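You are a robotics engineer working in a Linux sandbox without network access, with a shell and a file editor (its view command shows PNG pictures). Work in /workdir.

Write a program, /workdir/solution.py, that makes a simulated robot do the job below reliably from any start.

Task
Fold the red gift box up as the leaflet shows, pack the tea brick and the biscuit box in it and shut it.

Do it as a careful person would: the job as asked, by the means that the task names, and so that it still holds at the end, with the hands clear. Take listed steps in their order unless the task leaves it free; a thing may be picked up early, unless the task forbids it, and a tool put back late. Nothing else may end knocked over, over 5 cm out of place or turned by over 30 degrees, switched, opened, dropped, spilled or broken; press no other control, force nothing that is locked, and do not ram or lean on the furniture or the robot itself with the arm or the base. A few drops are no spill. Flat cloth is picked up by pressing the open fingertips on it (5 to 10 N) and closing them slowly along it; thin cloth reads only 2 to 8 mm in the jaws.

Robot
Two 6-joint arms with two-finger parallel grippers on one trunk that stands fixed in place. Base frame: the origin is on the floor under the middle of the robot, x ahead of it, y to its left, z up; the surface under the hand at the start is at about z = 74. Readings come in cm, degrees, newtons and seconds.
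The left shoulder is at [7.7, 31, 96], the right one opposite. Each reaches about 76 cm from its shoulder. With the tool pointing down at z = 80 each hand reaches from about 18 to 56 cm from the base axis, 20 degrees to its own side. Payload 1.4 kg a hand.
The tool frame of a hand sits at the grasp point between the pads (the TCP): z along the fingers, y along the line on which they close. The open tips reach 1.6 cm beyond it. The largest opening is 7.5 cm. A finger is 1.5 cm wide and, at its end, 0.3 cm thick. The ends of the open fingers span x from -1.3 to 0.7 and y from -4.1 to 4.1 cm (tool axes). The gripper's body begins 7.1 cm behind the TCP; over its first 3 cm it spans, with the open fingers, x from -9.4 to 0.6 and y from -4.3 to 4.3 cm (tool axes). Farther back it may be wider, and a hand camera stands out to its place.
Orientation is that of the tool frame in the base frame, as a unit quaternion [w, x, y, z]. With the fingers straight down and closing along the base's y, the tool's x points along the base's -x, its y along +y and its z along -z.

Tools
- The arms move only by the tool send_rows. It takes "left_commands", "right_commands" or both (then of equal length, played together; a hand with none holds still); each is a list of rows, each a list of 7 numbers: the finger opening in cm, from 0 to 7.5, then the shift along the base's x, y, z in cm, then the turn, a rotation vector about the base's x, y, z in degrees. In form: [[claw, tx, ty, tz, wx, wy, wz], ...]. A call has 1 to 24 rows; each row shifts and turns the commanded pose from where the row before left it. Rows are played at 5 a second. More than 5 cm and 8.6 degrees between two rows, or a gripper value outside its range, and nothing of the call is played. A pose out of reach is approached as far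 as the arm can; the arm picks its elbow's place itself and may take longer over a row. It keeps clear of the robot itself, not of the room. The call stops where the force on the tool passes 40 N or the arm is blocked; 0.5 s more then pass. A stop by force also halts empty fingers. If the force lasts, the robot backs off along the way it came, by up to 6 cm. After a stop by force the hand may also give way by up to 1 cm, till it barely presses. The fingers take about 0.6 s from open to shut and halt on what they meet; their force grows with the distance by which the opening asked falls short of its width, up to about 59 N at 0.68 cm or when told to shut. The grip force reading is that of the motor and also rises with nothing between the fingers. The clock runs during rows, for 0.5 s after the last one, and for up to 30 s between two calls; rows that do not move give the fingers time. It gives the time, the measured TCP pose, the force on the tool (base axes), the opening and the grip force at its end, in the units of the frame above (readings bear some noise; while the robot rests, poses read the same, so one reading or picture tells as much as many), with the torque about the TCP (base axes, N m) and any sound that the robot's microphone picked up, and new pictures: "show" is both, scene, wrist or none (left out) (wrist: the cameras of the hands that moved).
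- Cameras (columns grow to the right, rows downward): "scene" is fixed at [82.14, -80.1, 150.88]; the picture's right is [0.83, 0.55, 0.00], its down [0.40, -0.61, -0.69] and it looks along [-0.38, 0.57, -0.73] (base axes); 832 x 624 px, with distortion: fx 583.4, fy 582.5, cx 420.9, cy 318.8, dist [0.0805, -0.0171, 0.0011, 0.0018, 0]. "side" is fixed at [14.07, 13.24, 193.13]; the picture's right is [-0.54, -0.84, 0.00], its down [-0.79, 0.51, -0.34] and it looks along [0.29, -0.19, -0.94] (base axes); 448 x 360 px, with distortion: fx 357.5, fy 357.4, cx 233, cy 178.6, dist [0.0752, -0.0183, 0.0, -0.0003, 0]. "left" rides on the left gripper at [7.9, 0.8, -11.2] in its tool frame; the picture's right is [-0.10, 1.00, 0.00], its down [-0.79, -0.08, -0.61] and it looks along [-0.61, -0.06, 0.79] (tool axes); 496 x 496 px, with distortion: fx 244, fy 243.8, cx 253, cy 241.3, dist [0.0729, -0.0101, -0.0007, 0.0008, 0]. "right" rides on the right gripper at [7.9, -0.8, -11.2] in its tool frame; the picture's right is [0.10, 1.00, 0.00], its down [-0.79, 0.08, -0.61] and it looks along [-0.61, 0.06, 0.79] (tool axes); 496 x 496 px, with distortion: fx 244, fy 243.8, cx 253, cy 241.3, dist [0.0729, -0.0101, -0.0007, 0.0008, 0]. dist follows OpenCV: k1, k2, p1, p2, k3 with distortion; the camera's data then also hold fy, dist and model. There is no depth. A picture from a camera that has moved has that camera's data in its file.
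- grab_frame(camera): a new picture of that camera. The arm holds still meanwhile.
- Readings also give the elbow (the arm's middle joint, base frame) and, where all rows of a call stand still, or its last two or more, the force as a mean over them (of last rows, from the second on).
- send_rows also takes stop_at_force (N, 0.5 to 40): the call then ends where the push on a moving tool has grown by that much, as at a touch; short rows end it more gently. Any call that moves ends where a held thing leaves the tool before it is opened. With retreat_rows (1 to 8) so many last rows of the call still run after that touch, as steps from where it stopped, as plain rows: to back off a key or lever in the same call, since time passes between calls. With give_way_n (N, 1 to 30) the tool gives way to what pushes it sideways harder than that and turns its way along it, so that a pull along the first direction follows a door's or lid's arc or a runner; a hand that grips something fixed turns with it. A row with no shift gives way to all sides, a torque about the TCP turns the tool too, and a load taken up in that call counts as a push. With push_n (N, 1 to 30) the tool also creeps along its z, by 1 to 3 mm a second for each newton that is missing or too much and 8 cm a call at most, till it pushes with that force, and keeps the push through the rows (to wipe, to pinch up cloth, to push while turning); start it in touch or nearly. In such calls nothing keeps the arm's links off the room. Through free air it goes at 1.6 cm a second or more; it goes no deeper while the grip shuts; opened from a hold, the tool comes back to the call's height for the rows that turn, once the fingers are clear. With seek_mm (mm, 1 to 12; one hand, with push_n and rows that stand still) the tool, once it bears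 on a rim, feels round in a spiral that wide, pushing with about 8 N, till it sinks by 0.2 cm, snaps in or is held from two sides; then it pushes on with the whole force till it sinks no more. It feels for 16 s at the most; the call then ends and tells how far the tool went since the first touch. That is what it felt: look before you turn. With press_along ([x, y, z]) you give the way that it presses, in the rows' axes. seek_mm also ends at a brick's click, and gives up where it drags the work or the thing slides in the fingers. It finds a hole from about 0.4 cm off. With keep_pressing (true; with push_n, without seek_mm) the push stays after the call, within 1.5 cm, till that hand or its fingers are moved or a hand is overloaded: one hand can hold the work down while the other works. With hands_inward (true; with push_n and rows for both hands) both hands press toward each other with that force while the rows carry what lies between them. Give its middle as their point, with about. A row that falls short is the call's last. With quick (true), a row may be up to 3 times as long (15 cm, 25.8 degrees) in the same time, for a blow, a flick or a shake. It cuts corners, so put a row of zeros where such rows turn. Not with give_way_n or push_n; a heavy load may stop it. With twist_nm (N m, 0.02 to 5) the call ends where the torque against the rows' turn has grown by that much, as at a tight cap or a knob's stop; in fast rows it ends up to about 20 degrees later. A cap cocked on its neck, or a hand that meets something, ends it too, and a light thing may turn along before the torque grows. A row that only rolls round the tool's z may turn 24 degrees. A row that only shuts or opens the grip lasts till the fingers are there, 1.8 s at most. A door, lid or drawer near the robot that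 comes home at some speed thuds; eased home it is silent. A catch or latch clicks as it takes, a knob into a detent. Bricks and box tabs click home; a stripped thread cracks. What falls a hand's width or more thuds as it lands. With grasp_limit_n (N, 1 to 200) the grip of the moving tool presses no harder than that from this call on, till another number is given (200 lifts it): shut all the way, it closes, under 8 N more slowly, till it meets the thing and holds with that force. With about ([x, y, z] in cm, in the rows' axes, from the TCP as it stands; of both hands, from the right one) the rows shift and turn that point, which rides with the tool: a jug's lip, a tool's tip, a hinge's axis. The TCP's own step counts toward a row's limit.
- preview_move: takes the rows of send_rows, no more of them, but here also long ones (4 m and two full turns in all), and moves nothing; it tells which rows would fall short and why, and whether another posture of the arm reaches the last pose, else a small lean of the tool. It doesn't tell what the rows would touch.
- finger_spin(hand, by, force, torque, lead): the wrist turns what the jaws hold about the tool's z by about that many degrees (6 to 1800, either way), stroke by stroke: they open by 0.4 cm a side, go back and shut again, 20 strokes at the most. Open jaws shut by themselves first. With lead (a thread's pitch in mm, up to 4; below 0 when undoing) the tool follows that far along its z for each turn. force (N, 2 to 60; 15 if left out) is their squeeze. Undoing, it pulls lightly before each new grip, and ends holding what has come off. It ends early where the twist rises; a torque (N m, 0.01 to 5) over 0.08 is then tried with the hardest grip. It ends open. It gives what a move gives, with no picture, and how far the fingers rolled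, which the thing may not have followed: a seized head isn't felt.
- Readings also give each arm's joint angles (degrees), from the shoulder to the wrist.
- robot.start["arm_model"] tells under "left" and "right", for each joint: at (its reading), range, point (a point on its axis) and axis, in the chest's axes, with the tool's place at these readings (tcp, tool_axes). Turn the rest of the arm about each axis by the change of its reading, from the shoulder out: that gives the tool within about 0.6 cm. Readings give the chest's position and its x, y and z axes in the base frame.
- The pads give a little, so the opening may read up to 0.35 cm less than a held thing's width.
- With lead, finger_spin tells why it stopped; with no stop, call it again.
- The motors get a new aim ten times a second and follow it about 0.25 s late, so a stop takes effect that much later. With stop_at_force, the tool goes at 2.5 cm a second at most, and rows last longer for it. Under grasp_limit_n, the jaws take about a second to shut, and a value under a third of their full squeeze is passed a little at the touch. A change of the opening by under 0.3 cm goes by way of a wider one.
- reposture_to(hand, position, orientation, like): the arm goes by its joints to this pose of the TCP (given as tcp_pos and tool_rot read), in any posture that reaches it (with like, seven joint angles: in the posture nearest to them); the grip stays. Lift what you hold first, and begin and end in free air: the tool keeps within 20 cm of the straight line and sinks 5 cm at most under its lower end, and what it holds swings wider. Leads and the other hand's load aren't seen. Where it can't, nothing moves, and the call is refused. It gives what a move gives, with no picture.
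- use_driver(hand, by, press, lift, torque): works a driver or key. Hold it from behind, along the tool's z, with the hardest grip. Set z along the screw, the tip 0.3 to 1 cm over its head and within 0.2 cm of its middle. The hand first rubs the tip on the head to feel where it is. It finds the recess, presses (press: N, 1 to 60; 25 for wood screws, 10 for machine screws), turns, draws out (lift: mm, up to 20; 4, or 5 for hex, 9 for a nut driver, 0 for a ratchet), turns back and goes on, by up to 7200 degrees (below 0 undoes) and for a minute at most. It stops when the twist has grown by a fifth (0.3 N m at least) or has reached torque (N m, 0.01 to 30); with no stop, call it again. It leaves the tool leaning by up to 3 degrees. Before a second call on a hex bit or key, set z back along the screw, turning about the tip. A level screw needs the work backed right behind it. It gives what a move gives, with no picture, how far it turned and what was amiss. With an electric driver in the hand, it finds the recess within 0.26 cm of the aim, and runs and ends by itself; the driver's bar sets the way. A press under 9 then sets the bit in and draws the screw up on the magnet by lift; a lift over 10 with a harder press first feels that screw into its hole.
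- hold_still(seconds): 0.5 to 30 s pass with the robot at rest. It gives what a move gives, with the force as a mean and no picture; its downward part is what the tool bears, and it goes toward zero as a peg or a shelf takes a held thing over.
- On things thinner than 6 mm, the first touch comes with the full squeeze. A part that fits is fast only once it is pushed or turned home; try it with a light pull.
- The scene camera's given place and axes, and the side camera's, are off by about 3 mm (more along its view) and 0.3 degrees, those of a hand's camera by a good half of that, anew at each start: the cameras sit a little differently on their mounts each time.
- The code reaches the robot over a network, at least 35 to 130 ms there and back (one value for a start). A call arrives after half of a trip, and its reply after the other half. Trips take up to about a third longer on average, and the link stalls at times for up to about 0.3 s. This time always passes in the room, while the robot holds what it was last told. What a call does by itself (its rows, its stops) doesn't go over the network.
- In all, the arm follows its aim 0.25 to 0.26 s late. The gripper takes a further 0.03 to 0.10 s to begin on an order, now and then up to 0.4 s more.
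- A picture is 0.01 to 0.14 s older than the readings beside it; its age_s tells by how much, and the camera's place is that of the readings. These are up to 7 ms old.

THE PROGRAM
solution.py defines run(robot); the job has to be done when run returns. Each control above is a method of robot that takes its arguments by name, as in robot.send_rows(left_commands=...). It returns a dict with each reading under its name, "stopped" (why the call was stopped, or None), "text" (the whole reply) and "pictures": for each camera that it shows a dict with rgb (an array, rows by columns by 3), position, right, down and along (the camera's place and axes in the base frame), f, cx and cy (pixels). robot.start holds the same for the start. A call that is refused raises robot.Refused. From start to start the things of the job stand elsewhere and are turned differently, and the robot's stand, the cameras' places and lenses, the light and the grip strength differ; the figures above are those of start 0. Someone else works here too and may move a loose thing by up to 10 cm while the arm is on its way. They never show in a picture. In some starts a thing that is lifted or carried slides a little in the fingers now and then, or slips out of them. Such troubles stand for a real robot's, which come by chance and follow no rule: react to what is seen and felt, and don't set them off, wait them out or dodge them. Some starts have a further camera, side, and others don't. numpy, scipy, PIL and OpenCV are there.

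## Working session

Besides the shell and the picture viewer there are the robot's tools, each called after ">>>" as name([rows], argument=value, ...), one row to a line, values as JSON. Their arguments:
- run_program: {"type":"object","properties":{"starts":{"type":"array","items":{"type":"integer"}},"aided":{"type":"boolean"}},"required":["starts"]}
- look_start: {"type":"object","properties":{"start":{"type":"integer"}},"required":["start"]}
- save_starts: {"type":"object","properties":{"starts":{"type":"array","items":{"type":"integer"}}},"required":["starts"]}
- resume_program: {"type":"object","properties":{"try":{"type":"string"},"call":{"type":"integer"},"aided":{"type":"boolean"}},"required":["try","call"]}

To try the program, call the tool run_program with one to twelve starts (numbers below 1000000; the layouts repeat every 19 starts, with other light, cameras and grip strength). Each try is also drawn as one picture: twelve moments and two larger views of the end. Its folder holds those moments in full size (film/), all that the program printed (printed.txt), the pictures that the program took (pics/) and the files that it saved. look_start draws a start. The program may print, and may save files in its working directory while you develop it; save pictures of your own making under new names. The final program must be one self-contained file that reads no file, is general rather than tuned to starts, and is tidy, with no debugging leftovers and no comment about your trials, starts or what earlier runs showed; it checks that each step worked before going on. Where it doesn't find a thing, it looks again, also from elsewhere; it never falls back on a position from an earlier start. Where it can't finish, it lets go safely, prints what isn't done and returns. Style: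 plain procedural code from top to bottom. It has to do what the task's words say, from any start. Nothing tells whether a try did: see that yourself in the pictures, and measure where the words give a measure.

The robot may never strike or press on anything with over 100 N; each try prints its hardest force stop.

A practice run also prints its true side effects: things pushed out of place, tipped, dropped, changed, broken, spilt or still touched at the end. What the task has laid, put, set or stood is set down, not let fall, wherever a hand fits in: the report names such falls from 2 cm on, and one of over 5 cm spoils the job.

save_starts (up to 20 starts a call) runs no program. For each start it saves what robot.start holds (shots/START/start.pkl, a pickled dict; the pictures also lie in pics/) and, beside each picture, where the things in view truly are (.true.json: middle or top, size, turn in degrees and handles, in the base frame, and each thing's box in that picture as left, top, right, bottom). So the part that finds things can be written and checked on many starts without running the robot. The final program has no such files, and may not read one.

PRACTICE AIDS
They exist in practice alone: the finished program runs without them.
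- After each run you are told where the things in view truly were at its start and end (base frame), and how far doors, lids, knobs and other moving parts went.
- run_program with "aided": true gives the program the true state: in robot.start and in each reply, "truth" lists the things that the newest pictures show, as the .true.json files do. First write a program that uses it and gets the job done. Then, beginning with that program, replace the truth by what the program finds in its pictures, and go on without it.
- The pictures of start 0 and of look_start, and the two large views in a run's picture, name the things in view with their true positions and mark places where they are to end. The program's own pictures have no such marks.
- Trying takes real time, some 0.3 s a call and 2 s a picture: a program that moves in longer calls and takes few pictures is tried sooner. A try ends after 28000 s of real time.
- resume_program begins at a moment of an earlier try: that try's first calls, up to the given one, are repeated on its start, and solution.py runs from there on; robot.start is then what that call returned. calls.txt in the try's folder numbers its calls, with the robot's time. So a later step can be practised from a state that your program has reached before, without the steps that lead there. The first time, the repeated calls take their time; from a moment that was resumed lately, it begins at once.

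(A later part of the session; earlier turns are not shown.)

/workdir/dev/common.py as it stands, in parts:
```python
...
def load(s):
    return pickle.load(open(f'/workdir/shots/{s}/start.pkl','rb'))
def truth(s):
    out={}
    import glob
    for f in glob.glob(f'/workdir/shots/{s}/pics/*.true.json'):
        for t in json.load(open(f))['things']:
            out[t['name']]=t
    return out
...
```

View /workdir/dev/m.png

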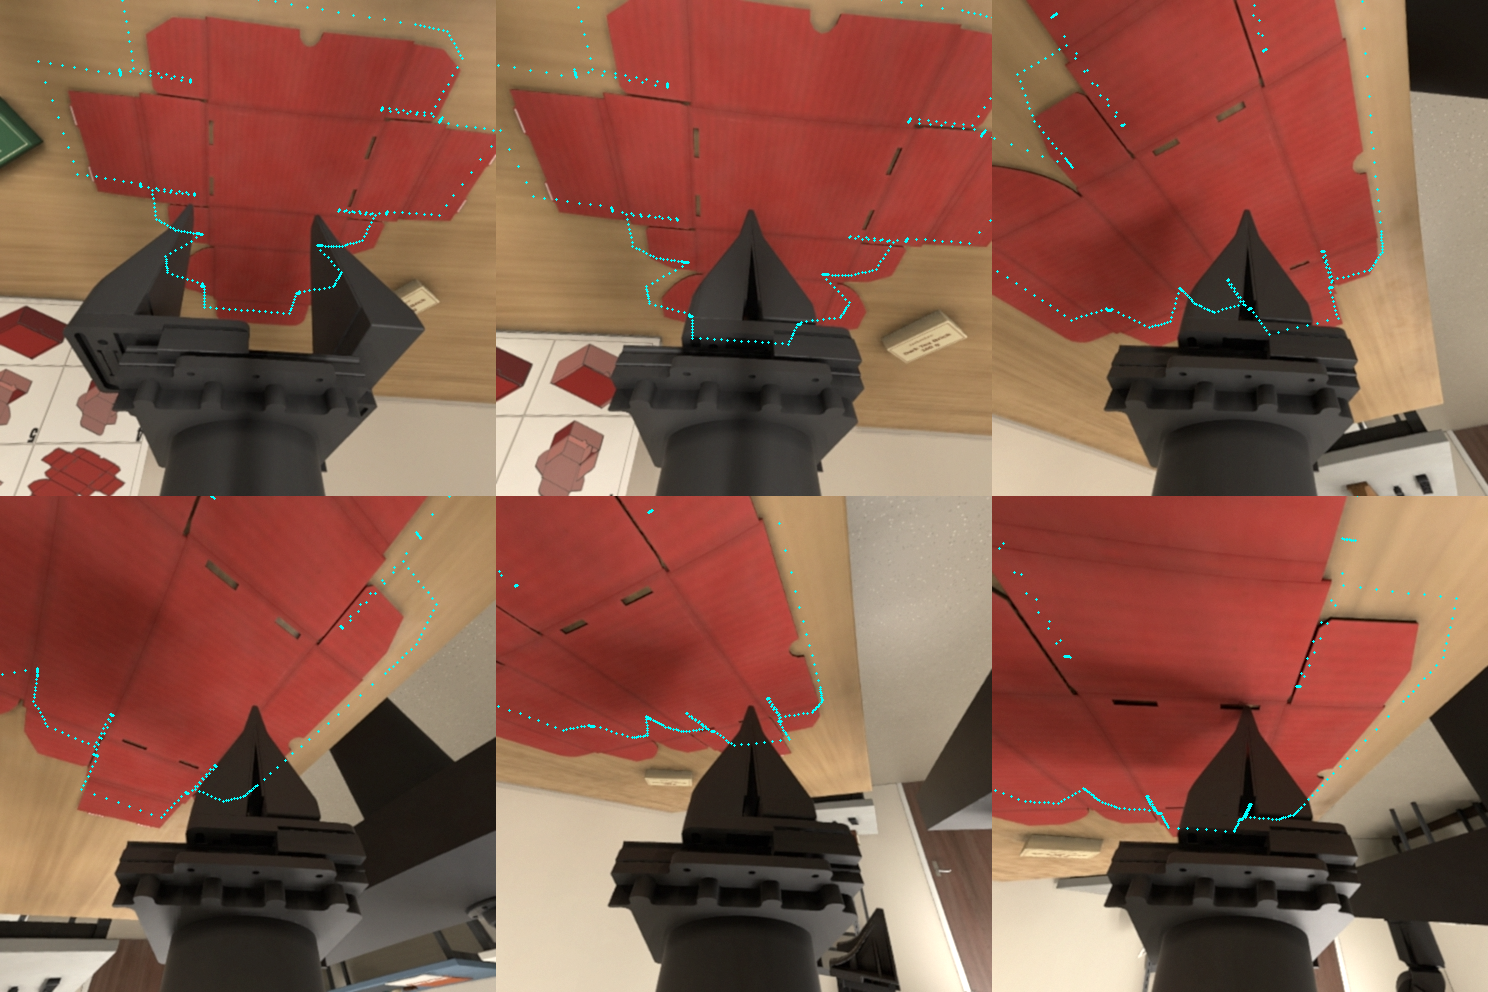

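```bash
cd /workdir; cat > dev/kin0.py <<'EOF'
import sys; sys.path.insert(0,'/workdir/dev')
from common import *
from scipy.spatial.transform import Rotation as Rot
np.set_printoptions(suppress=True,precision=3,linewidth=160)
def rot(ax,a): return Rot.from_rotvec(np.array(ax)/np.linalg.norm(ax)*np.radians(a)).as_matrix()
def zero_model(m,q0):
    idx=[0,1,3,4,5,6]
    P=np.array(m['point'],float)[idx]; A=np.array(m['axis'],float)[idx]; at=np.array(m['at'])[idx]
    tcp=np.array(m['tcp'],float); T=np.array(m['tool_axes'],float).T
    for i in range(6):
        R=rot(A[i],q0[i]-at[i])
        for j in range(i+1,6): P[j]=P[i]+R@(P[j]-P[i]); A[j]=R@A[j]
        tcp=P[i]+R@(tcp-P[i]); T=R@T
    return P,A,tcp,T
for h in ('left','right'):
    Z=[zero_model(load(s)['arm_model'][h],[0,0,90,90,90,0]) for s in range(19)]
    for k in range(4):
        print(h,k,'\n',np.mean([z[k] for z in Z],0),np.std([z[k] for z in Z],0).max())
print([load(s)['chest position'] for s in range(5)])
for s in range(4):
  d=load(s)
  for h in ('left','right'):
    c=d['pictures'][h]; q=d[h+'_tool_rot']; R=Rot.from_quat([q[1],q[2],q[3],q[0]]).as_matrix()
    print(h,R.T@(c['position']-d[h+'_tcp_pos']),R.T@c['right'],R.T@c['along'],c['f'],c['cx'],c['cy'],c['rgb'].shape)
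EOF
python3 dev/kin0.py
```

```text
left 0 
 [[ 6.    30.    -4.09 ]
 [ 7.999 29.998 -0.   ]
 [ 8.    29.999 26.4  ]
 [32.501 29.997 32.399]
 [36.451 30.    24.999]
 [32.501 30.    21.468]] 0.004034724473678561
left 1 
 [[ 0.  0. -1.]
 [ 0.  1.  0.]
 [ 0.  1. -0.]
 [ 0.  1.  0.]
 [ 1. -0. -0.]
 [ 0.  0.  1.]] 7.931261268383097e-05
left 2 
 [28.1   29.999  8.37 ] 0.0032063073408467035
left 3 
 [[-1. -0. -0.]
 [-0.  1. -0.]
 [ 0.  0. -1.]] 7.88239886103031e-05
right 0 
 [[  6.    -30.     -4.09 ]
 [  8.    -29.998  -0.   ]
 [  7.999 -29.997  26.4  ]
 [ 32.5   -29.997  32.401]
 [ 36.45  -30.     25.   ]
 [ 32.501 -29.999  21.47 ]] 0.0037985629796486037
right 1 
 [[ 0.  0.  1.]
 [-0.  1.  0.]
 [-0.  1. -0.]
 [-0.  1.  0.]
 [-1. -0. -0.]
 [ 0. -0. -1.]] 9.502203978610918e-05
right 2 
 [ 28.1  -30.     8.37] 0.0034952320723319065
right 3 
 [[-1. -0.  0.]
 [-0.  1. -0.]
 [-0. -0. -1.]] 9.365423196804457e-05
[[-0.01, -0.0, 95.99], [0.01, -0.01, 95.98], [-0.02, -0.0, 96.0], [-0.0, -0.01, 96.01], [-0.01, 0.02, 96.03]]
left [  7.791   0.796 -11.22 ] [-0.096  0.995  0.001] [-0.609 -0.06   0.791] 244.0 253.0 241.3 (496, 496, 3)
right [  7.948  -0.769 -11.147] [0.1   0.995 0.001] [-0.61   0.061  0.79 ] 244.0 253.0 241.3 (496, 496, 3)
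left [  7.809   0.803 -11.187] [-0.098  0.995  0.   ] [-0.61 -0.06  0.79] 244.0 253.0 241.3 (496, 496, 3)
right [  7.967  -0.77  -11.183] [0.098 0.995 0.001] [-0.609  0.06   0.791] 244.0 253.0 241.3 (496, 496, 3)
left [  8.007   0.784 -11.183] [-0.096  0.995 -0.   ] [-0.609 -0.059  0.791] 244.0 253.0 241.3 (496, 496, 3)
right [  7.833  -0.797 -11.139] [0.097 0.995 0.   ] [-0.609  0.059  0.791] 244.0 253.0 241.3 (496, 496, 3)
left [  7.99    0.737 -11.193] [-0.099  0.995  0.001] [-0.608 -0.061  0.791] 244.0 253.0 241.3 (496, 496, 3)
right [  7.866  -0.806 -11.189] [ 0.098  0.995 -0.   ] [-0.608  0.06   0.791] 244.0 253.0 241.3 (496, 496, 3)
```

```bash
cd /workdir; cat > dev/k.py <<'EOF'
import numpy as np
import cv2
from scipy.spatial.transform import Rotation as Rot

HANDS = ("left", "right")
SIDE = {"left": 1.0, "right": -1.0}
TABLE_Z = 74.0

# ---------------------------------------------------------------- arm kinematics
JOINT_LO = np.array([-148.0, -88.0, 2.0, -88.0, 2.0, -118.0])
JOINT_HI = np.array([173.0, 118.0, 175.0, 88.0, 178.0, 118.0])
UPPER, FORE_X, FORE_Z, WRIST = 26.4, 24.5, 6.0, 7.4
TCP_FROM_WRIST = np.array([4.4, 0.0, 16.63])
DOWN = np.diag([-1.0, 1.0, -1.0])


def rot_x(a):
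    c, s = np.cos(np.radians(a)), np.sin(np.radians(a))
    return np.array([[1, 0, 0], [0, c, -s], [0, s, c]])


def rot_y(a):
    c, s = np.cos(np.radians(a)), np.sin(np.radians(a))
    return np.array([[c, 0, s], [0, 1, 0], [-s, 0, c]])


def rot_z(a):
    c, s = np.cos(np.radians(a)), np.sin(np.radians(a))
    return np.array([[c, -s, 0], [s, c, 0], [0, 0, 1]])


def arm_chain(hand, q):
    """Points on the six joint axes, the axes, and the tool's place and axes."""
    s = SIDE[hand]
    base = np.array([6.0, 30.0 * s, 96.0])
    r1 = rot_z(-s * q[0])
    shoulder = base + r1[:, 0] * 2.0
    r2 = r1 @ rot_y(q[1])
    elbow = shoulder + r2[:, 2] * UPPER
    r3 = r2 @ rot_y(q[2] - 90)
    pitch = elbow + r3 @ [FORE_X, 0, FORE_Z]
    r4 = r3 @ rot_y(q[3] - 90)
    wrist = pitch - r4[:, 2] * WRIST
    r5 = r4 @ rot_x(s * (q[4] - 90))
    tool = r5 @ rot_z(s * q[5]) @ DOWN
    points = np.array([base, shoulder, elbow, pitch, wrist, wrist])
    axes = np.array([[0, 0, -s], r1[:, 1], r1[:, 1], r1[:, 1], s * r4[:, 0], s * r5[:, 2]])
    return points, axes, wrist + tool @ TCP_FROM_WRIST, tool


def forward(hand, q):
    return arm_chain(hand, q)[2:]


def inverse(hand, pos, tool):
    """Elbow-up joint angles for a tool pose; the elbow straightens where it is too far."""
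    s = SIDE[hand]
    w = pos - tool @ TCP_FROM_WRIST - [6.0, 30.0 * s, 96.0]
    swing = np.degrees(np.arctan2(w[1], w[0]))
    m = rot_z(-swing) @ tool @ DOWN
    lean = np.degrees(np.arctan2(m[0, 2], m[2, 2]))
    yaw = -np.degrees(np.arcsin(np.clip(m[1, 2], -1, 1)))
    roll = np.degrees(np.arctan2(m[1, 0], m[1, 1]))
    x = np.hypot(w[0], w[1]) - 2.0 + WRIST * np.sin(np.radians(lean))
    z = w[2] + WRIST * np.cos(np.radians(lean))
    fore, d = np.hypot(FORE_X, FORE_Z), np.hypot(x, z)
    bend = np.degrees(np.arccos(np.clip((d * d - UPPER ** 2 - fore ** 2) / (2 * UPPER * fore), -1, 1)))
    lift = np.degrees(np.arctan2(x, z) - np.arctan2(fore * np.sin(np.radians(bend)), UPPER + fore * np.cos(np.radians(bend))))
    elbow = bend + np.degrees(np.arctan2(FORE_Z, FORE_X))
    return np.array([-s * swing, lift, elbow, lean + 180 - lift - elbow, 90 + s * yaw, s * roll])


def joint_room(q):
    """Degrees left to the nearest joint limit, a stretched elbow counting as one."""
    return min(np.min(q - JOINT_LO), np.min(JOINT_HI - q), q[2] - 18.0)


def read_joints(reply, hand):
    return np.delete(np.array(reply[hand + "_joint angles"], float), 2)


def read_pose(reply, hand):
    w, x, y, z = reply[hand + "_tool_rot"]
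    return np.array(reply[hand + "_tcp_pos"], float), Rot.from_quat([x, y, z, w]).as_matrix()


def tool_axes(yaw, pitch=0.0, roll=0.0):
    """Fingers down, turned by yaw; pitch leans the tips toward the yaw direction, roll to its left."""
    return rot_z(yaw) @ rot_y(-pitch) @ rot_x(roll) @ DOWN


def turn_between(a, b):
    return Rot.from_matrix(b @ a.T).as_rotvec(degrees=True)
EOF
python3 - <<'EOF'
import sys; sys.path.insert(0,'dev')
from k import *
import pickle
np.set_printoptions(suppress=True,precision=2,linewidth=160)
for h,p,R,r in pickle.load(open('runs/002_start18/log.pkl','rb')):
    q=read_joints(r,h); P,T=read_pose(r,h); a,b=forward(h,q)
    print(a-P,turn_between(T,b),inverse(h,P,T)-q,'| meas-cmd',q-inverse(h,p,R))
q=read_joints(r,'left'); P,T=read_pose(r,'left'); print(forward('left',q)[0]-P,inverse('left',P,T)-q)
q=np.array([20,30,80,40,70,50.]); print(inverse('left',*forward('left',q)))
EOF
```

```text
[-0.01  0.01  0.01] [ 0.07  0.05 -0.01] [ 0.01  0.01 -0.   -0.01  0.08 -0.  ] | meas-cmd [-0.18 -0.9   1.14 -0.93 -0.3  -0.28]
[-0.02  0.    0.01] [ 0.07  0.05 -0.01] [ 0.01  0.05 -0.07  0.01  0.08 -0.  ] | meas-cmd [-0.18 -0.9   1.14 -0.93 -0.3  -0.28]
[-0.02  0.01 -0.  ] [0.04 0.02 0.09] [-0.01  0.01 -0.03  0.02  0.05  0.07] | meas-cmd [-0.08 -0.34 -1.11  0.65 -0.2  -0.28]
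[-0.04 -0.02 -0.04] [-0.02  0.05 -0.09] [ 0.01  0.02 -0.13  0.06  0.02 -0.08] | meas-cmd [-0.11  0.52 -0.49  0.47 -0.1   0.39]
[-0.   -0.02 -0.05] [-0.11  0.02  0.01] [-0.01 -0.08  0.01 -0.01 -0.06  0.  ] | meas-cmd [-0.13  0.84 -0.3   0.17  0.    0.27]
[0.01 0.01 0.01] [ 0.05 -0.07 -0.03] [-0.01  0.03 -0.04  0.1  -0.03 -0.04] | meas-cmd [-0.23  0.8  -0.63  0.48 -0.24 -0.27]
[-0.04  0.04  0.01] [ 0.06 -0.01  0.06] [-0.06  0.13 -0.21  0.13  0.04  0.  ] | meas-cmd [  1.54 -19.23  27.24 -29.91  -6.49  -0.78]
[-0.   -0.01 -0.01] [-0.05 -0.04 -0.04] [-0.02  0.01 -0.04  0.05 -0.07 -0.05] | meas-cmd [ -2.77 -13.56  22.41 -17.74 -14.3   -1.37]
[ 0.01 -0.02 -0.04] [ 0.01  0.05 -0.04] [ 0.05 -0.08  0.01  0.04  0.03  0.01] | meas-cmd [ -3.17 -17.04  22.47 -15.63 -14.4   -1.67]
[-0.04 -0.02 -0.01] [-0.01  0.03 -0.07 -0.05 -0.03  0.01]
[20. 30. 80. 40. 70. 50.]
```

```bash
cd /workdir; cat > dev/m0.py <<'EOF'
import pickle
LOG=[]
class Bot:
    def __init__(s,robot):
        s.r=robot; s.last=robot.start
        s.cmd={h:read_pose(robot.start,h) for h in HANDS}
        s.gap={h:7.5 for h in HANDS}
    def joints(s,targets,show='none',gap=None,speed=1.0,**kw):
        q0={h:inverse(h,*s.cmd[h]) for h in targets}
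        if gap is not None:
            for h in targets: s.gap[h]=gap
        n=1
        while True:
            ok=True; rows={}
            for h,q in targets.items():
                ps=[s.cmd[h]]+[forward(h,q0[h]+(q-q0[h])*(i+1)/n) for i in range(n)]
                rows[h]=[[s.gap[h],*map(float,b[0]-a[0]),*map(float,turn_between(a[1],b[1]))] for a,b in zip(ps,ps[1:])]
                a=np.array(rows[h])
                if np.linalg.norm(a[:,1:4],axis=1).max()>4*speed or np.linalg.norm(a[:,4:],axis=1).max()>8*speed: ok=False
            if ok: break
            n+=1
        for h in rows: rows[h]+=[[s.gap[h],0,0,0,0,0,0]]*1
        for i in range(0,n+1,24):
            r=s.r.send_rows(**{h+'_commands':rows[h][i:i+24] for h in rows},show=show if i+24>n else 'none',**kw)
        for h,q in targets.items(): s.cmd[h]=forward(h,q)
        s.last=r
        if r['stopped']: print(r['stopped'])
        LOG.append(dict(q=dict(targets),q0=q0,r=r))
        return r
EOF
cat > dev/e_cal.py <<'EOF'
def run(robot):
    b=Bot(robot)
    T={t['name']:t for t in robot.start['truth']}
    c=np.array(T['red gift box']['centre']); 
    rng=np.random.default_rng(int(abs(c[0]*10)))
    home={h:inverse(h,np.array([30,45*SIDE[h],96.]),tool_axes(0)) for h in HANDS}
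    b.joints(home,gap=0)
    for h in HANDS:
        s=SIDE[h]; k=0
        b.joints({h:inverse(h,np.array([c[0],c[1]+5*s,95]),tool_axes(-30*s))},'wrist')
        while k<13:
            p=c+[rng.uniform(-12,10),rng.uniform(-12,12),rng.uniform(8,20)]
            R=tool_axes(-s*rng.uniform(-30,120),rng.uniform(-25,35),rng.uniform(-25,25))
            q=inverse(h,p,R)
            if joint_room(q)<5 or np.linalg.norm(forward(h,q)[0]-p)>0.1 or p[0]<27: continue
            cam=p+R@[7.9,0,-11.2]; al=R@[-0.61,0,0.79]
            hit=cam+al*(74-cam[2])/al[2]
            if al[2]>-0.5 or np.linalg.norm(hit-c-[4,0,0])>17 or cam[0]<20: continue
            b.joints({h:q},'wrist'); k+=1
        b.joints({h:inverse(h,np.array([c[0],c[1]+5*s,95]),tool_axes(-30*s))})
        b.joints({h:home[h]})
    pickle.dump((T,LOG),open('log.pkl','wb'))
EOF
cat dev/k.py dev/m0.py dev/e_cal.py > solution.py
```

```text
(no output)
```

>>> run_program(starts=[18,4,12], aided=true)

```text
start 18: the program ran to its end; ended at 73 s after 33 calls; force stops 0; side effects: none; picture: runs/003_start18/film.png
truly, at the start (base frame, cm): red gift box middle [39.9, -1.8, 74.1], turned -92.0 degrees; tea brick middle [61.8, 20.9, 75.0], turned 143.0 degrees; red gift box inside top [40.3, -1.8, 74.3], turned -92.0 degrees; biscuit box middle [39.8, -35.1, 74.9], turned -59.0 degrees; red gift box right wall top middle [39.5, -18.5, 74.1], turned to 0.0 degrees (shut 90.0, open 0.0); red gift box right outer wall middle [39.6, -14.9, 74.1], turned to -0.0 degrees (shut 90.0, open 0.0); red gift box right inner wall middle [39.4, -22.0, 74.1], turned to 0.0 degrees (shut 90.0, open 0.0); red gift box right front ear middle [30.6, -13.7, 74.1], turned to -0.0 degrees (shut 90.0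, open 0.0); red gift box right back ear middle [48.6, -14.2, 74.1], turned to 0.0 degrees (shut 90.0, open 0.0); red gift box front wall middle [30.8, -1.6, 74.1], turned to 0.0 degrees (shut 90.0, open 0.0); red gift box back wall middle [49.1, -2.1, 74.1], turned to -0.0 degrees (shut 90.0, open 0.0); red gift box right lid wing middle [57.8, -13.4, 74.1], turned to 0.0 degrees (shut 90.0, open 0.0); red gift box lid middle [58.1, -2.3, 74.1], turned to -0.0 degrees (shut 90.0, open 0.0); red gift box left front ear middle [31.3, 10.5, 74.1], turned to -0.0 degrees (shut 90.0, open 0.0); red gift box left outer wall middle [40.3, 11.3, 74.1], turned to -0.0 degrees (shut 90.0, open 0.0); red gift box left back ear middle [49.3, 10.1, 74.1], turned to 0.0 degrees (shut 90.0, open 0.0)
truly, at the end (base frame, cm): red gift box middle [39.9, -1.8, 74.1], turned -92.0 degrees; tea brick middle [61.8, 20.9, 75.0], turned 143.0 degrees; red gift box inside top [40.3, -1.8, 74.3], turned -92.0 degrees; biscuit box middle [39.8, -35.1, 74.9], turned -59.0 degrees; red gift box left wall top middle [40.4, 14.9, 74.1], turned to 0.0 degrees (shut 90.0, open 0.0); red gift box left inner wall middle [40.5, 18.4, 74.1], turned to 0.0 degrees (shut 90.0, open 0.0); red gift box left outer wall middle [40.3, 11.3, 74.1], turned to -0.0 degrees (shut 90.0, open 0.0); red gift box left back ear middle [49.3, 10.1, 74.1], turned to 0.0 degrees (shut 90.0, open 0.0); red gift box left front ear middle [31.3, 10.5, 74.1], turned to -0.0 degrees (shut 90.0, open 0.0); red gift box left lid wing middle [58.4, 8.8, 74.1], turned to 0.0 degrees (shut 90.0, open 0.0); red gift box back wall middle [49.1, -2.1, 74.1], turned to -0.0 degrees (shut 90.0, open 0.0); red gift box right front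 ear middle [30.6, -13.7, 74.1], turned to -0.0 degrees (shut 90.0, open 0.0); red gift box front wall middle [30.8, -1.6, 74.1], turned to 0.0 degrees (shut 90.0, open 0.0); red gift box right inner wall middle [39.4, -22.0, 74.1], turned to 0.0 degrees (shut 90.0, open 0.0); red gift box lid middle [58.1, -2.3, 74.1], turned to -0.0 degrees (shut 90.0, open 0.0); red gift box right wall top middle [39.5, -18.5, 74.1], turned to 0.0 degrees (shut 90.0, open 0.0)
truly, parts that move: red gift box right wall top turns from 90 (shut) to 0 (open) degrees: 0 at the start, 0 to 0 on the way, 0 at the end; red gift box right outer wall turns from 90 (shut) to 0 (open) degrees: -0 at the start, -0 to -0 on the way, -0 at the end; red gift box right inner wall turns from 90 (shut) to 0 (open) degrees: 0 at the start, 0 to 0 on the way, 0 at the end; red gift box right front ear turns from 90 (shut) to 0 (open) degrees: -0 at the start, -0 to -0 on the way, -0 at the end; red gift box right back ear turns from 90 (shut) to 0 (open) degrees: 0 at the start, 0 to 0 on the way, 0 at the end; red gift box front wall turns from 90 (shut) to 0 (open) degrees: 0 at the start, 0 to 0 on the way, 0 at the end; red gift box back wall turns from 90 (shut) to 0 (open) degrees: -0 at the start, -0 to -0 on the way, -0 at the end; red gift box right lid wing turns from 90 (shut) to 0 (open) degrees: 0 at the start, 0 to 0 on the way, 0 at the end

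start 4: the program ran to its end; ended at 81 s after 33 calls; force stops 0; side effects: none; picture: runs/003_start4/film.png
truly, at the start (base frame, cm): red gift box middle [38.5, -10.7, 74.1], turned -92.0 degrees; tea brick middle [53.0, 26.4, 75.0], turned 94.0 degrees; red gift box inside top [38.9, -10.7, 74.3], turned -92.0 degrees; biscuit box middle [55.5, -35.3, 74.9], turned 35.0 degrees; red gift box right inner wall middle [37.9, -30.9, 74.1], turned to 0.0 degrees (shut 90.0, open 0.0); red gift box right wall top middle [38.0, -27.4, 74.1], turned to 0.0 degrees (shut 90.0, open 0.0); red gift box right front ear middle [29.1, -22.6, 74.1], turned to -0.0 degrees (shut 90.0, open 0.0); red gift box right outer wall middle [38.1, -23.8, 74.1], turned to -0.0 degrees (shut 90.0, open 0.0); red gift box left inner wall middle [39.0, 9.5, 74.1], turned to 0.0 degrees (shut 90.0, open 0.0); red gift box right back ear middle [47.1, -23.1, 74.1], turned to 0.0 degrees (shut 90.0, open 0.0); red gift box left wall top middle [38.9, 5.9, 74.1], turned to 0.0 degrees (shut 90.0, open 0.0)
truly, at the end (base frame, cm): red gift box middle [38.5, -10.7, 74.1], turned -92.0 degrees; tea brick middle [53.0, 26.4, 75.0], turned 94.0 degrees; red gift box inside top [38.9, -10.7, 74.3], turned -92.0 degrees; biscuit box middle [55.5, -35.3, 74.9], turned 35.0 degrees; red gift box left inner wall middle [39.0, 9.5, 74.1], turned to 0.0 degrees (shut 90.0, open 0.0); red gift box right inner wall middle [37.9, -30.9, 74.1], turned to 0.0 degrees (shut 90.0, open 0.0); red gift box left wall top middle [38.9, 5.9, 74.1], turned to 0.0 degrees (shut 90.0, open 0.0); red gift box right wall top middle [38.0, -27.4, 74.1], turned to 0.0 degrees (shut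 90.0, open 0.0); red gift box left back ear middle [47.8, 1.1, 74.1], turned to 0.0 degrees (shut 90.0, open 0.0); red gift box left outer wall middle [38.8, 2.4, 74.1], turned to -0.0 degrees (shut 90.0, open 0.0); red gift box right front ear middle [29.1, -22.6, 74.1], turned to -0.0 degrees (shut 90.0, open 0.0); red gift box right outer wall middle [38.1, -23.8, 74.1], turned to -0.0 degrees (shut 90.0, open 0.0); red gift box left lid wing middle [57.0, -0.1, 74.1], turned to 0.0 degrees (shut 90.0, open 0.0); red gift box left front ear middle [29.8, 1.6, 74.1], turned to -0.0 degrees (shut 90.0, open 0.0); red gift box right back ear middle [47.1, -23.1, 74.1], turned to 0.0 degrees (shut 90.0, open 0.0); red gift box back wall middle [47.6, -11.0, 74.1], turned to -0.0 degrees (shut 90.0, open 0.0)
truly, parts that move: red gift box right inner wall turns from 90 (shut) to 0 (open) degrees: 0 at the start, 0 to 0 on the way, 0 at the end; red gift box right wall top turns from 90 (shut) to 0 (open) degrees: 0 at the start, 0 to 0 on the way, 0 at the end; red gift box right front ear turns from 90 (shut) to 0 (open) degrees: -0 at the start, -0 to -0 on the way, -0 at the end; red gift box right outer wall turns from 90 (shut) to 0 (open) degrees: -0 at the start, -0 to -0 on the way, -0 at the end; red gift box left inner wall turns from 90 (shut) to 0 (open) degrees: 0 at the start, 0 to 0 on the way, 0 at the end; red gift box right back ear turns from 90 (shut) to 0 (open) degrees: 0 at the start, 0 to 0 on the way, 0 at the end; red gift box left wall top turns from 90 (shut) to 0 (open) degrees: 0 at the start, 0 to 0 on the way, 0 at the end; red gift box front wall turns from 90 (shut) to 0 (open) degrees: 0 at the start, 0 to 0 on the way, 0 at the end

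start 12: the program ran to its end; ended at 76 s after 33 calls; force stops 0; side effects: none; picture: runs/003_start12/film.png
truly, at the start (base frame, cm): red gift box middle [44.4, 0.3, 74.1], turned -83.0 degrees; tea brick middle [68.8, 19.1, 75.0], turned 165.0 degrees; red gift box inside top [44.8, 0.3, 74.3], turned -83.0 degrees; biscuit box middle [52.6, -33.0, 74.9], turned 148.0 degrees; red gift box left front ear middle [34.0, 11.2, 74.1], turned to -0.0 degrees (shut 90.0, open 0.0); red gift box left wall top middle [42.4, 16.8, 74.1], turned to 0.0 degrees (shut 90.0, open 0.0); red gift box left outer wall middle [42.8, 13.3, 74.1], turned to -0.0 degrees (shut 90.0, open 0.0); red gift box left inner wall middle [42.0, 20.3, 74.1], turned to 0.0 degrees (shut 90.0, open 0.0); red gift box front wall middle [35.4, -0.8, 74.1], turned to 0.0 degrees (shut 90.0, open 0.0); red gift box left back ear middle [51.9, 13.4, 74.1], turned to 0.0 degrees (shut 90.0, open 0.0); red gift box back wall middle [53.5, 1.4, 74.1], turned to -0.0 degrees (shut 90.0, open 0.0); red gift box right front ear middle [36.9, -12.8, 74.1], turned to -0.0 degrees (shut 90.0, open 0.0); red gift box left lid wing middle [61.2, 13.5, 74.1], turned to 0.0 degrees (shut 90.0, open 0.0); red gift box right outer wall middle [46.0, -12.7, 74.1], turned to -0.0 degrees (shut 90.0, open 0.0); red gift box lid middle [62.4, 2.4, 74.1], turned to -0.0 degrees (shut 90.0, open 0.0); red gift box right wall top middle [46.4, -16.3, 74.1], turned to 0.0 degrees (shut 90.0, open 0.0)
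truly, at the end (base frame, cm): red gift box middle [44.4, 0.3, 74.1], turned -83.0 degrees; tea brick middle [68.8, 19.1, 75.0], turned 165.0 degrees; red gift box inside top [44.8, 0.3, 74.3], turned -83.0 degrees; biscuit box middle [52.6, -33.0, 74.9], turned 148.0 degrees; red gift box left inner wall middle [42.0, 20.3, 74.1], turned to 0.0 degrees (shut 90.0, open 0.0); red gift box left wall top middle [42.4, 16.8, 74.1], turned to 0.0 degrees (shut 90.0, open 0.0); red gift box right inner wall middle [46.8, -19.8, 74.1], turned to 0.0 degrees (shut 90.0, open 0.0); red gift box left outer wall middle [42.8, 13.3, 74.1], turned to -0.0 degrees (shut 90.0, open 0.0); red gift box left back ear middle [51.9, 13.4, 74.1], turned to 0.0 degrees (shut 90.0, open 0.0); red gift box right wall top middle [46.4, -16.3, 74.1], turned to 0.0 degrees (shut 90.0, open 0.0); red gift box right outer wall middle [46.0, -12.7, 74.1], turned to -0.0 degrees (shut 90.0, open 0.0); red gift box right front ear middle [36.9, -12.8, 74.1], turned to -0.0 degrees (shut 90.0, open 0.0); red gift box left front ear middle [34.0, 11.2, 74.1], turned to -0.0 degrees (shut 90.0, open 0.0); red gift box left lid wing middle [61.2, 13.5, 74.1], turned to 0.0 degrees (shut 90.0, open 0.0); red gift box right back ear middle [54.8, -10.7, 74.1], turned to 0.0 degrees (shut 90.0, open 0.0); red gift box back wall middle [53.5, 1.4, 74.1], turned to -0.0 degrees (shut 90.0, open 0.0)
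truly, parts that move: red gift box left front ear turns from 90 (shut) to 0 (open) degrees: -0 at the start, -0 to -0 on the way, -0 at the end; red gift box left wall top turns from 90 (shut) to 0 (open) degrees: 0 at the start, 0 to 0 on the way, 0 at the end; red gift box left outer wall turns from 90 (shut) to 0 (open) degrees: -0 at the start, -0 to -0 on the way, -0 at the end; red gift box left inner wall turns from 90 (shut) to 0 (open) degrees: 0 at the start, 0 to 0 on the way, 0 at the end; red gift box front wall turns from 90 (shut) to 0 (open) degrees: 0 at the start, 0 to 0 on the way, 0 at the end; red gift box left back ear turns from 90 (shut) to 0 (open) degrees: 0 at the start, 0 to 0 on the way, 0 at the end; red gift box back wall turns from 90 (shut) to 0 (open) degrees: -0 at the start, -0 to -0 on the way, -0 at the end; red gift box right front ear turns from 90 (shut) to 0 (open) degrees: -0 at the start, -0 to -0 on the way, -0 at the end
```

```bash
cd /workdir; cat > dev/v.py <<'EOF'

# ---------------------------------------------------------------- the blank
# Box frame: origin under the middle of the floor, x toward the lid, y to the left.
CARD = 0.3


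def mirrored(half):
    return half + [(x, -y) for x, y in reversed(half)]


def blank_panels():
    """name: (parent, point on the crease, its axis, outline when flat)"""
    notch = [(-12.35, -1.0), (-11.64, -0.71), (-11.35, 0.0), (-11.64, 0.71), (-12.35, 1.0)]
    panels = {
        "floor": (None, None, None, mirrored([(-5.9, 9.83), (5.9, 9.83)])),
        "front": ("floor", (-5.9, 0), (0, 1), mirrored([(-12.35, 9.5), (-5.9, 9.5)]) + notch),
        "back": ("floor", (5.9, 0), (0, -1), mirrored([(5.9, 9.5), (12.41, 9.5)])),
        "lid": ("back", (12.41, 0), (0, -1), mirrored([(12.41, 8.7), (23.85, 8.7)])),
        "tuck": ("lid", (23.85, 0), (0, -1),
                 mirrored([(23.85, 8.25), (27.8, 8.25), (28.8, 7.98), (29.53, 7.25), (29.8, 6.25)])),
    }
    ear = [(6.25, 9.5), (6.25, 14.5), (6.7, 14.95), (10.8, 14.95), (12.15, 12.2), (12.15, 9.5)]
    wing = [(12.55, 8.7), (12.95, 10.0), (13.75, 11.3), (15.5, 12.9), (17.75, 14.3), (21.3, 14.3), (23.3, 8.7)]
    for hand, s in SIDE.items():
        for name, parent, y, outline in (
                ("front ear", "front", 9.5, [(-x, y) for x, y in ear]),
                ("back ear", "back", 9.5, ear),
                ("outer", "floor", 9.83, [(-5.95, 9.83), (-5.95, 16.32), (5.95, 16.32), (5.95, 9.83)]),
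                ("top", hand + " outer", 16.32, [(-5.6, 16.32), (-5.6, 17.01), (5.6, 17.01), (5.6, 16.32)]),
                ("inner", hand + " top", 17.01, [(-5.6, 17.01), (-5.35, 23.35), (5.35, 23.35), (5.6, 17.01)]),
                ("wing", "lid", 8.7, wing)):
            panels[hand + " " + name] = (parent, (0, s * y), (s, 0), [(x, s * y) for x, y in outline])
    return panels


PANELS = blank_panels()
NAMES = list(PANELS)


def panel_frames(place, angles):
    """For each panel the turn and shift that take its flat points to the base frame."""
    frames = {"floor": (rot_z(place[2]), np.array([place[0], place[1], TABLE_Z + CARD / 2]))}
    for name, (parent, pivot, axis, _) in PANELS.items():
        if parent:
            a = angles.get(name, 0.0)
            turn = rot_x(a * axis[0]) if axis[0] else rot_y(a * axis[1])
            p = np.array([pivot[0], pivot[1], 0.0])
            r, t = frames[parent]
            frames[name] = (r @ turn, t + r @ (p - turn @ p))
    return frames


def outline_samples(step=0.5):
    """Points along every panel's rim on both faces: panel, point, direction, outward direction."""
    rows = []
    for i, name in enumerate(NAMES):
        poly = np.array(PANELS[name][3], float)
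        ahead = np.roll(poly, -1, 0)
        sense = np.sign(np.sum(poly[:, 0] * ahead[:, 1] - poly[:, 1] * ahead[:, 0]))
        for a, b in zip(poly, ahead):
            length = np.linalg.norm(b - a)
            d = (b - a) / length
            n = max(1, int(round(length / step)))
            for k in range(n):
                for z in (-CARD / 2, CARD / 2):
                    rows.append([i, *(a + d * length * (k + 0.5) / n), z, *d, 0, sense * d[1], -sense * d[0], 0])
    rows = np.array(rows)
    return rows[:, 0].astype(int), rows[:, 1:4], rows[:, 4:7], rows[:, 7:10]


RIM_PANEL, RIM_POINT, RIM_ALONG, RIM_OUT = outline_samples()


def carried(frames, panel, points, shift=True):
    r = np.array([frames[n][0] for n in NAMES])[panel]
    out = np.einsum("nij,nj->ni", r, points)
    return out + np.array([frames[n][1] for n in NAMES])[panel] if shift else out


# ---------------------------------------------------------------- pictures
def make_view(pic):
    """A picture without lens distortion, with its colour measures and its camera."""
    k = np.array([[pic["f"], 0, pic["cx"]], [0, pic.get("fy", pic["f"]), pic["cy"]], [0, 0, 1.0]])
    rgb = cv2.undistort(np.ascontiguousarray(pic["rgb"]), k, np.array(pic.get("dist", np.zeros(5)), float))
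    c = cv2.GaussianBlur(rgb.astype(np.float32), (0, 0), 0.7) + 2.0
    r, g, b = c[..., 0], c[..., 1], c[..., 2]
    return {"k": k, "rgb": rgb, "red": (r - g) / (r + g), "warm": (g - b) / (g + b), "light": c.max(2),
            "pos": np.array(pic["position"], float),
            "axes": Rot.from_matrix(np.array([pic["right"], pic["down"], pic["along"]], float).T).as_matrix()}


def to_pixels(k, pos, axes, points):
    c = (points - pos) @ axes
    z = np.maximum(c[..., 2], 1e-3)
    return np.stack([k[0, 0] * c[..., 0] / z + k[0, 2], k[1, 1] * c[..., 1] / z + k[1, 2]], -1), c[..., 2]


def sample(image, uv):
    uv = uv.astype(np.float32)
    if uv.ndim == 2:
        return sample(image, uv[:, None])[:, 0]
    return cv2.remap(image, uv[..., 0], uv[..., 1], cv2.INTER_LINEAR, borderMode=cv2.BORDER_CONSTANT)


def clip_near(points, pos, axes, near=1.5):
    depth = (points - pos) @ axes[:, 2] - near
    if depth.min() > 0:
        return points
    out = []
    for i in range(len(points)):
        if (depth[i - 1] > 0) != (depth[i] > 0):
            out.append(points[i - 1] + (points[i] - points[i - 1]) * depth[i - 1] / (depth[i - 1] - depth[i]))
        if depth[i] > 0:
            out.append(points[i])
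    return np.array(out)


def box_mask(view, pos, axes, frames):
    mask = np.zeros(view["red"].shape, np.uint8)
    for name in NAMES:
        r, t = frames[name]
        flat = np.array(PANELS[name][3], float) @ r[:, :2].T + t
        for z in (-CARD / 2, 0.0, CARD / 2):
            poly = clip_near(flat + z * r[:, 2], pos, axes)
            if len(poly) > 2:
                uv = to_pixels(view["k"], pos, axes, poly)[0]
                cv2.fillPoly(mask, [np.round(uv * 8).astype(np.int32)], 255, cv2.LINE_8, 3)
    return mask


def silhouette(view, pos, axes, frames):
    """The rim points that lie on the box's outline in a view, their pixels and outward normals."""
    world = carried(frames, RIM_PANEL, RIM_POINT)
    uv, depth = to_pixels(view["k"], pos, axes, world)
    d = to_pixels(view["k"], pos, axes, world + 0.1 * carried(frames, RIM_PANEL, RIM_ALONG, False))[0] - uv
    normal = np.stack([d[:, 1], -d[:, 0]], 1) / (np.linalg.norm(d, axis=1, keepdims=True) + 1e-9)
    inward = to_pixels(view["k"], pos, axes, world - 0.5 * carried(frames, RIM_PANEL, RIM_OUT, False))[0] - uv
    normal *= np.where(np.sum(normal * inward, 1) > 0, -1.0, 1.0)[:, None]
    twin = np.arange(len(uv)) ^ 1
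    h, w = view["red"].shape
    keep = (depth > 3) & (np.sum((uv - uv[twin]) * normal, 1) > 0)
    keep &= (uv[:, 0] > 4) & (uv[:, 0] < w - 5) & (uv[:, 1] > 4) & (uv[:, 1] < h - 5)
    index = np.nonzero(keep)[0]
    if len(index):
        mask = box_mask(view, pos, axes, frames)
        free = (sample(mask, uv[index] + 2.2 * normal[index]) < 64) & (sample(mask, uv[index] + 5 * normal[index]) < 64)
        index = index[free]
    return index, uv[index], normal[index]


def find_edges(view, uv, normal, reach):
    """How far along each normal red card gives way to table; nan where it does not."""
    t = np.arange(-reach - 3, reach + 4, dtype=np.float32)
    line = uv[:, None] + normal[:, None] * t[None, :, None]
    red, warm, light = (sample(view[key], line) for key in ("red", "warm", "light"))
    inside, outside = red[:, :-7], red[:, 7:]
    level = view["level"]
    ok = (red[:, 3:-4] >= level) & (red[:, 4:-3] < level) & (inside > level + 0.03) & (outside < level - 0.03)
    ok &= (warm[:, 7:] > view["warm level"]) & (light[:, 7:] > view["dark level"])
    a, b = red[:, 3:-4], red[:, 4:-3]
    where = t[3:-4] + (a - level) / np.maximum(a - b, 1e-6)
    cost = np.where(ok, np.abs(where), np.inf)
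    best = np.argmin(cost, 1)
    rows = np.arange(len(uv))
    return np.where(np.isfinite(cost[rows, best]), where[rows, best], np.nan)
EOF
cat > dev/t1.py <<'EOF'
import sys; sys.path.insert(0,'/workdir/dev')
import pickle
from common import load,montage
exec(open('/workdir/dev/k.py').read()); exec(open('/workdir/dev/v.py').read())
np.set_printoptions(suppress=True,precision=2,linewidth=160)
EOF
python3 - <<'EOF'
exec(open('dev/t1.py').read())
from common import truth
for s in range(19):
    d=load(s)['pictures']; b=truth(s)['red gift box']; out=[]
    fr=panel_frames((*b['centre'][:2],b['yaw']+90),{})
    for c in ('scene','side','left','right'):
        v=make_view(d[c]); m=box_mask(v,v['pos'],v['axes'],fr)>0
        ring=(cv2.dilate(m.astype(np.uint8),np.ones((41,41)))>0)&~m
        if m.sum()<2000: continue
        i=m&(v['red']>0.33); o=ring&(v['red']<0.33)
        if i.sum()<500: continue
        out.append('%s in %.2f %.2f %3d out %.2f %.2f %3d'%(c[:2],*[np.median(v[k][i]) for k in('red','warm','light')],*[np.median(v[k][o]) for k in('red','warm','light')]))
    print(s,' | '.join(out))
EOF
```

```text
0 sc in 0.46 0.13 105 out 0.13 0.19 113 | si in 0.45 0.12  99 out 0.12 0.21 100 | le in 0.43 0.10 120 out 0.13 0.21 117 | ri in 0.44 0.10 112 out 0.12 0.20  96
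1 sc in 0.45 0.09  92 out 0.12 0.19  94 | si in 0.44 0.07  84 out 0.11 0.18  84 | le in 0.42 0.07 108 out 0.10 0.16  95 | ri in 0.43 0.07  99 out 0.11 0.18  97
2 sc in 0.43 0.06  87 out 0.10 0.17  87 | si in 0.41 0.06  90 out 0.08 0.16  87 | le in 0.41 0.07 110 out 0.10 0.18 112 | ri in 0.45 0.07  91 out 0.11 0.18  87
3 sc in 0.45 0.10 103 out 0.13 0.21  93 | si in 0.46 0.10  99 out 0.14 0.20  89 | le in 0.45 0.10  88 out 0.12 0.20  82 | ri in 0.45 0.09 115 out 0.14 0.20  92
4 sc in 0.46 0.12 102 out 0.13 0.21  98 | si in 0.44 0.10 125 out 0.13 0.20 121 | le in 0.44 0.11 110 out 0.13 0.21 107 | ri in 0.47 0.13 112 out 0.15 0.23 105
5 sc in 0.43 0.08  94 out 0.11 0.19  88 | si in 0.44 0.09  84 out 0.11 0.18  80 | le in 0.44 0.11  95 out 0.12 0.21  93 | ri in 0.44 0.09 102 out 0.12 0.20  88
6 sc in 0.45 0.10 104 out 0.13 0.20  97 | si in 0.51 0.16  98 out 0.19 0.24  88 | le in 0.46 0.10 111 out 0.15 0.20 102 | ri in 0.46 0.10  88 out 0.13 0.20  82
7 sc in 0.44 0.12 116 out 0.12 0.21 120 | si in 0.44 0.11 110 out 0.12 0.21 111 | le in 0.41 0.08 115 out 0.09 0.17  67 | ri in 0.45 0.11 131 out 0.14 0.22 140
8 sc in 0.45 0.11  93 out 0.13 0.22  93 | si in 0.45 0.13 105 out 0.14 0.22 106 | le in 0.45 0.11  95 out 0.13 0.21  93 | ri in 0.47 0.12 116 out 0.16 0.21 110
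9 sc in 0.47 0.12  81 out 0.13 0.19  92 | si in 0.45 0.08  94 out 0.12 0.18  88 | le in 0.44 0.09 104 out 0.13 0.20 104 | ri in 0.46 0.10 134 out 0.14 0.19 133
10 sc in 0.48 0.15  96 out 0.16 0.24  92 | si in 0.45 0.11 109 out 0.13 0.20  99 | le in 0.46 0.12 101 out 0.14 0.22  57 | ri in 0.50 0.16 119 out 0.18 0.25 114
11 sc in 0.48 0.11  98 out 0.16 0.21 102 | si in 0.45 0.11  99 out 0.13 0.21 102 | le in 0.46 0.10 101 out 0.13 0.19  96 | ri in 0.45 0.10 100 out 0.13 0.19 107
12 sc in 0.44 0.10  95 out 0.11 0.20  97 | si in 0.43 0.11 100 out 0.11 0.21  99 | le in 0.44 0.11 109 out 0.13 0.21 111 | ri in 0.45 0.11  99 out 0.08 0.13  41
13 sc in 0.45 0.09  95 out 0.10 0.15  99 | si in 0.45 0.10  93 out 0.13 0.19 100 | le in 0.43 0.09  89 out 0.10 0.19  92 | ri in 0.43 0.08 112 out 0.11 0.19 117
14 sc in 0.45 0.10 108 out 0.14 0.21 115 | si in 0.45 0.10 113 out 0.13 0.20 117 | le in 0.44 0.10 121 out 0.13 0.21 123 | ri in 0.46 0.12 126 out 0.15 0.21 124
15 sc in 0.46 0.12 107 out 0.14 0.22 112 | si in 0.44 0.09  87 out 0.11 0.19  87 | le in 0.47 0.12  89 out 0.15 0.22  87 | ri in 0.44 0.10 104 out 0.13 0.20 120
16 sc in 0.43 0.10 117 out 0.11 0.20 124 | si in 0.42 0.08 115 out 0.11 0.18 120 | le in 0.43 0.10 139 out 0.12 0.21 141 | ri in 0.43 0.09 118 out 0.11 0.19 114
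17 sc in 0.46 0.11  95 out 0.14 0.21  95 | si in 0.44 0.09  93 out 0.12 0.19  97 | le in 0.43 0.08  86 out 0.10 0.16  84 | ri in 0.44 0.08 115 out 0.12 0.18 118
18 sc in 0.44 0.08 107 out 0.13 0.18 106 | si in 0.46 0.10 113 out 0.15 0.20 109 | le in 0.46 0.09  96 out 0.14 0.20  92 | ri in 0.43 0.07 128 out 0.11 0.17 122
```

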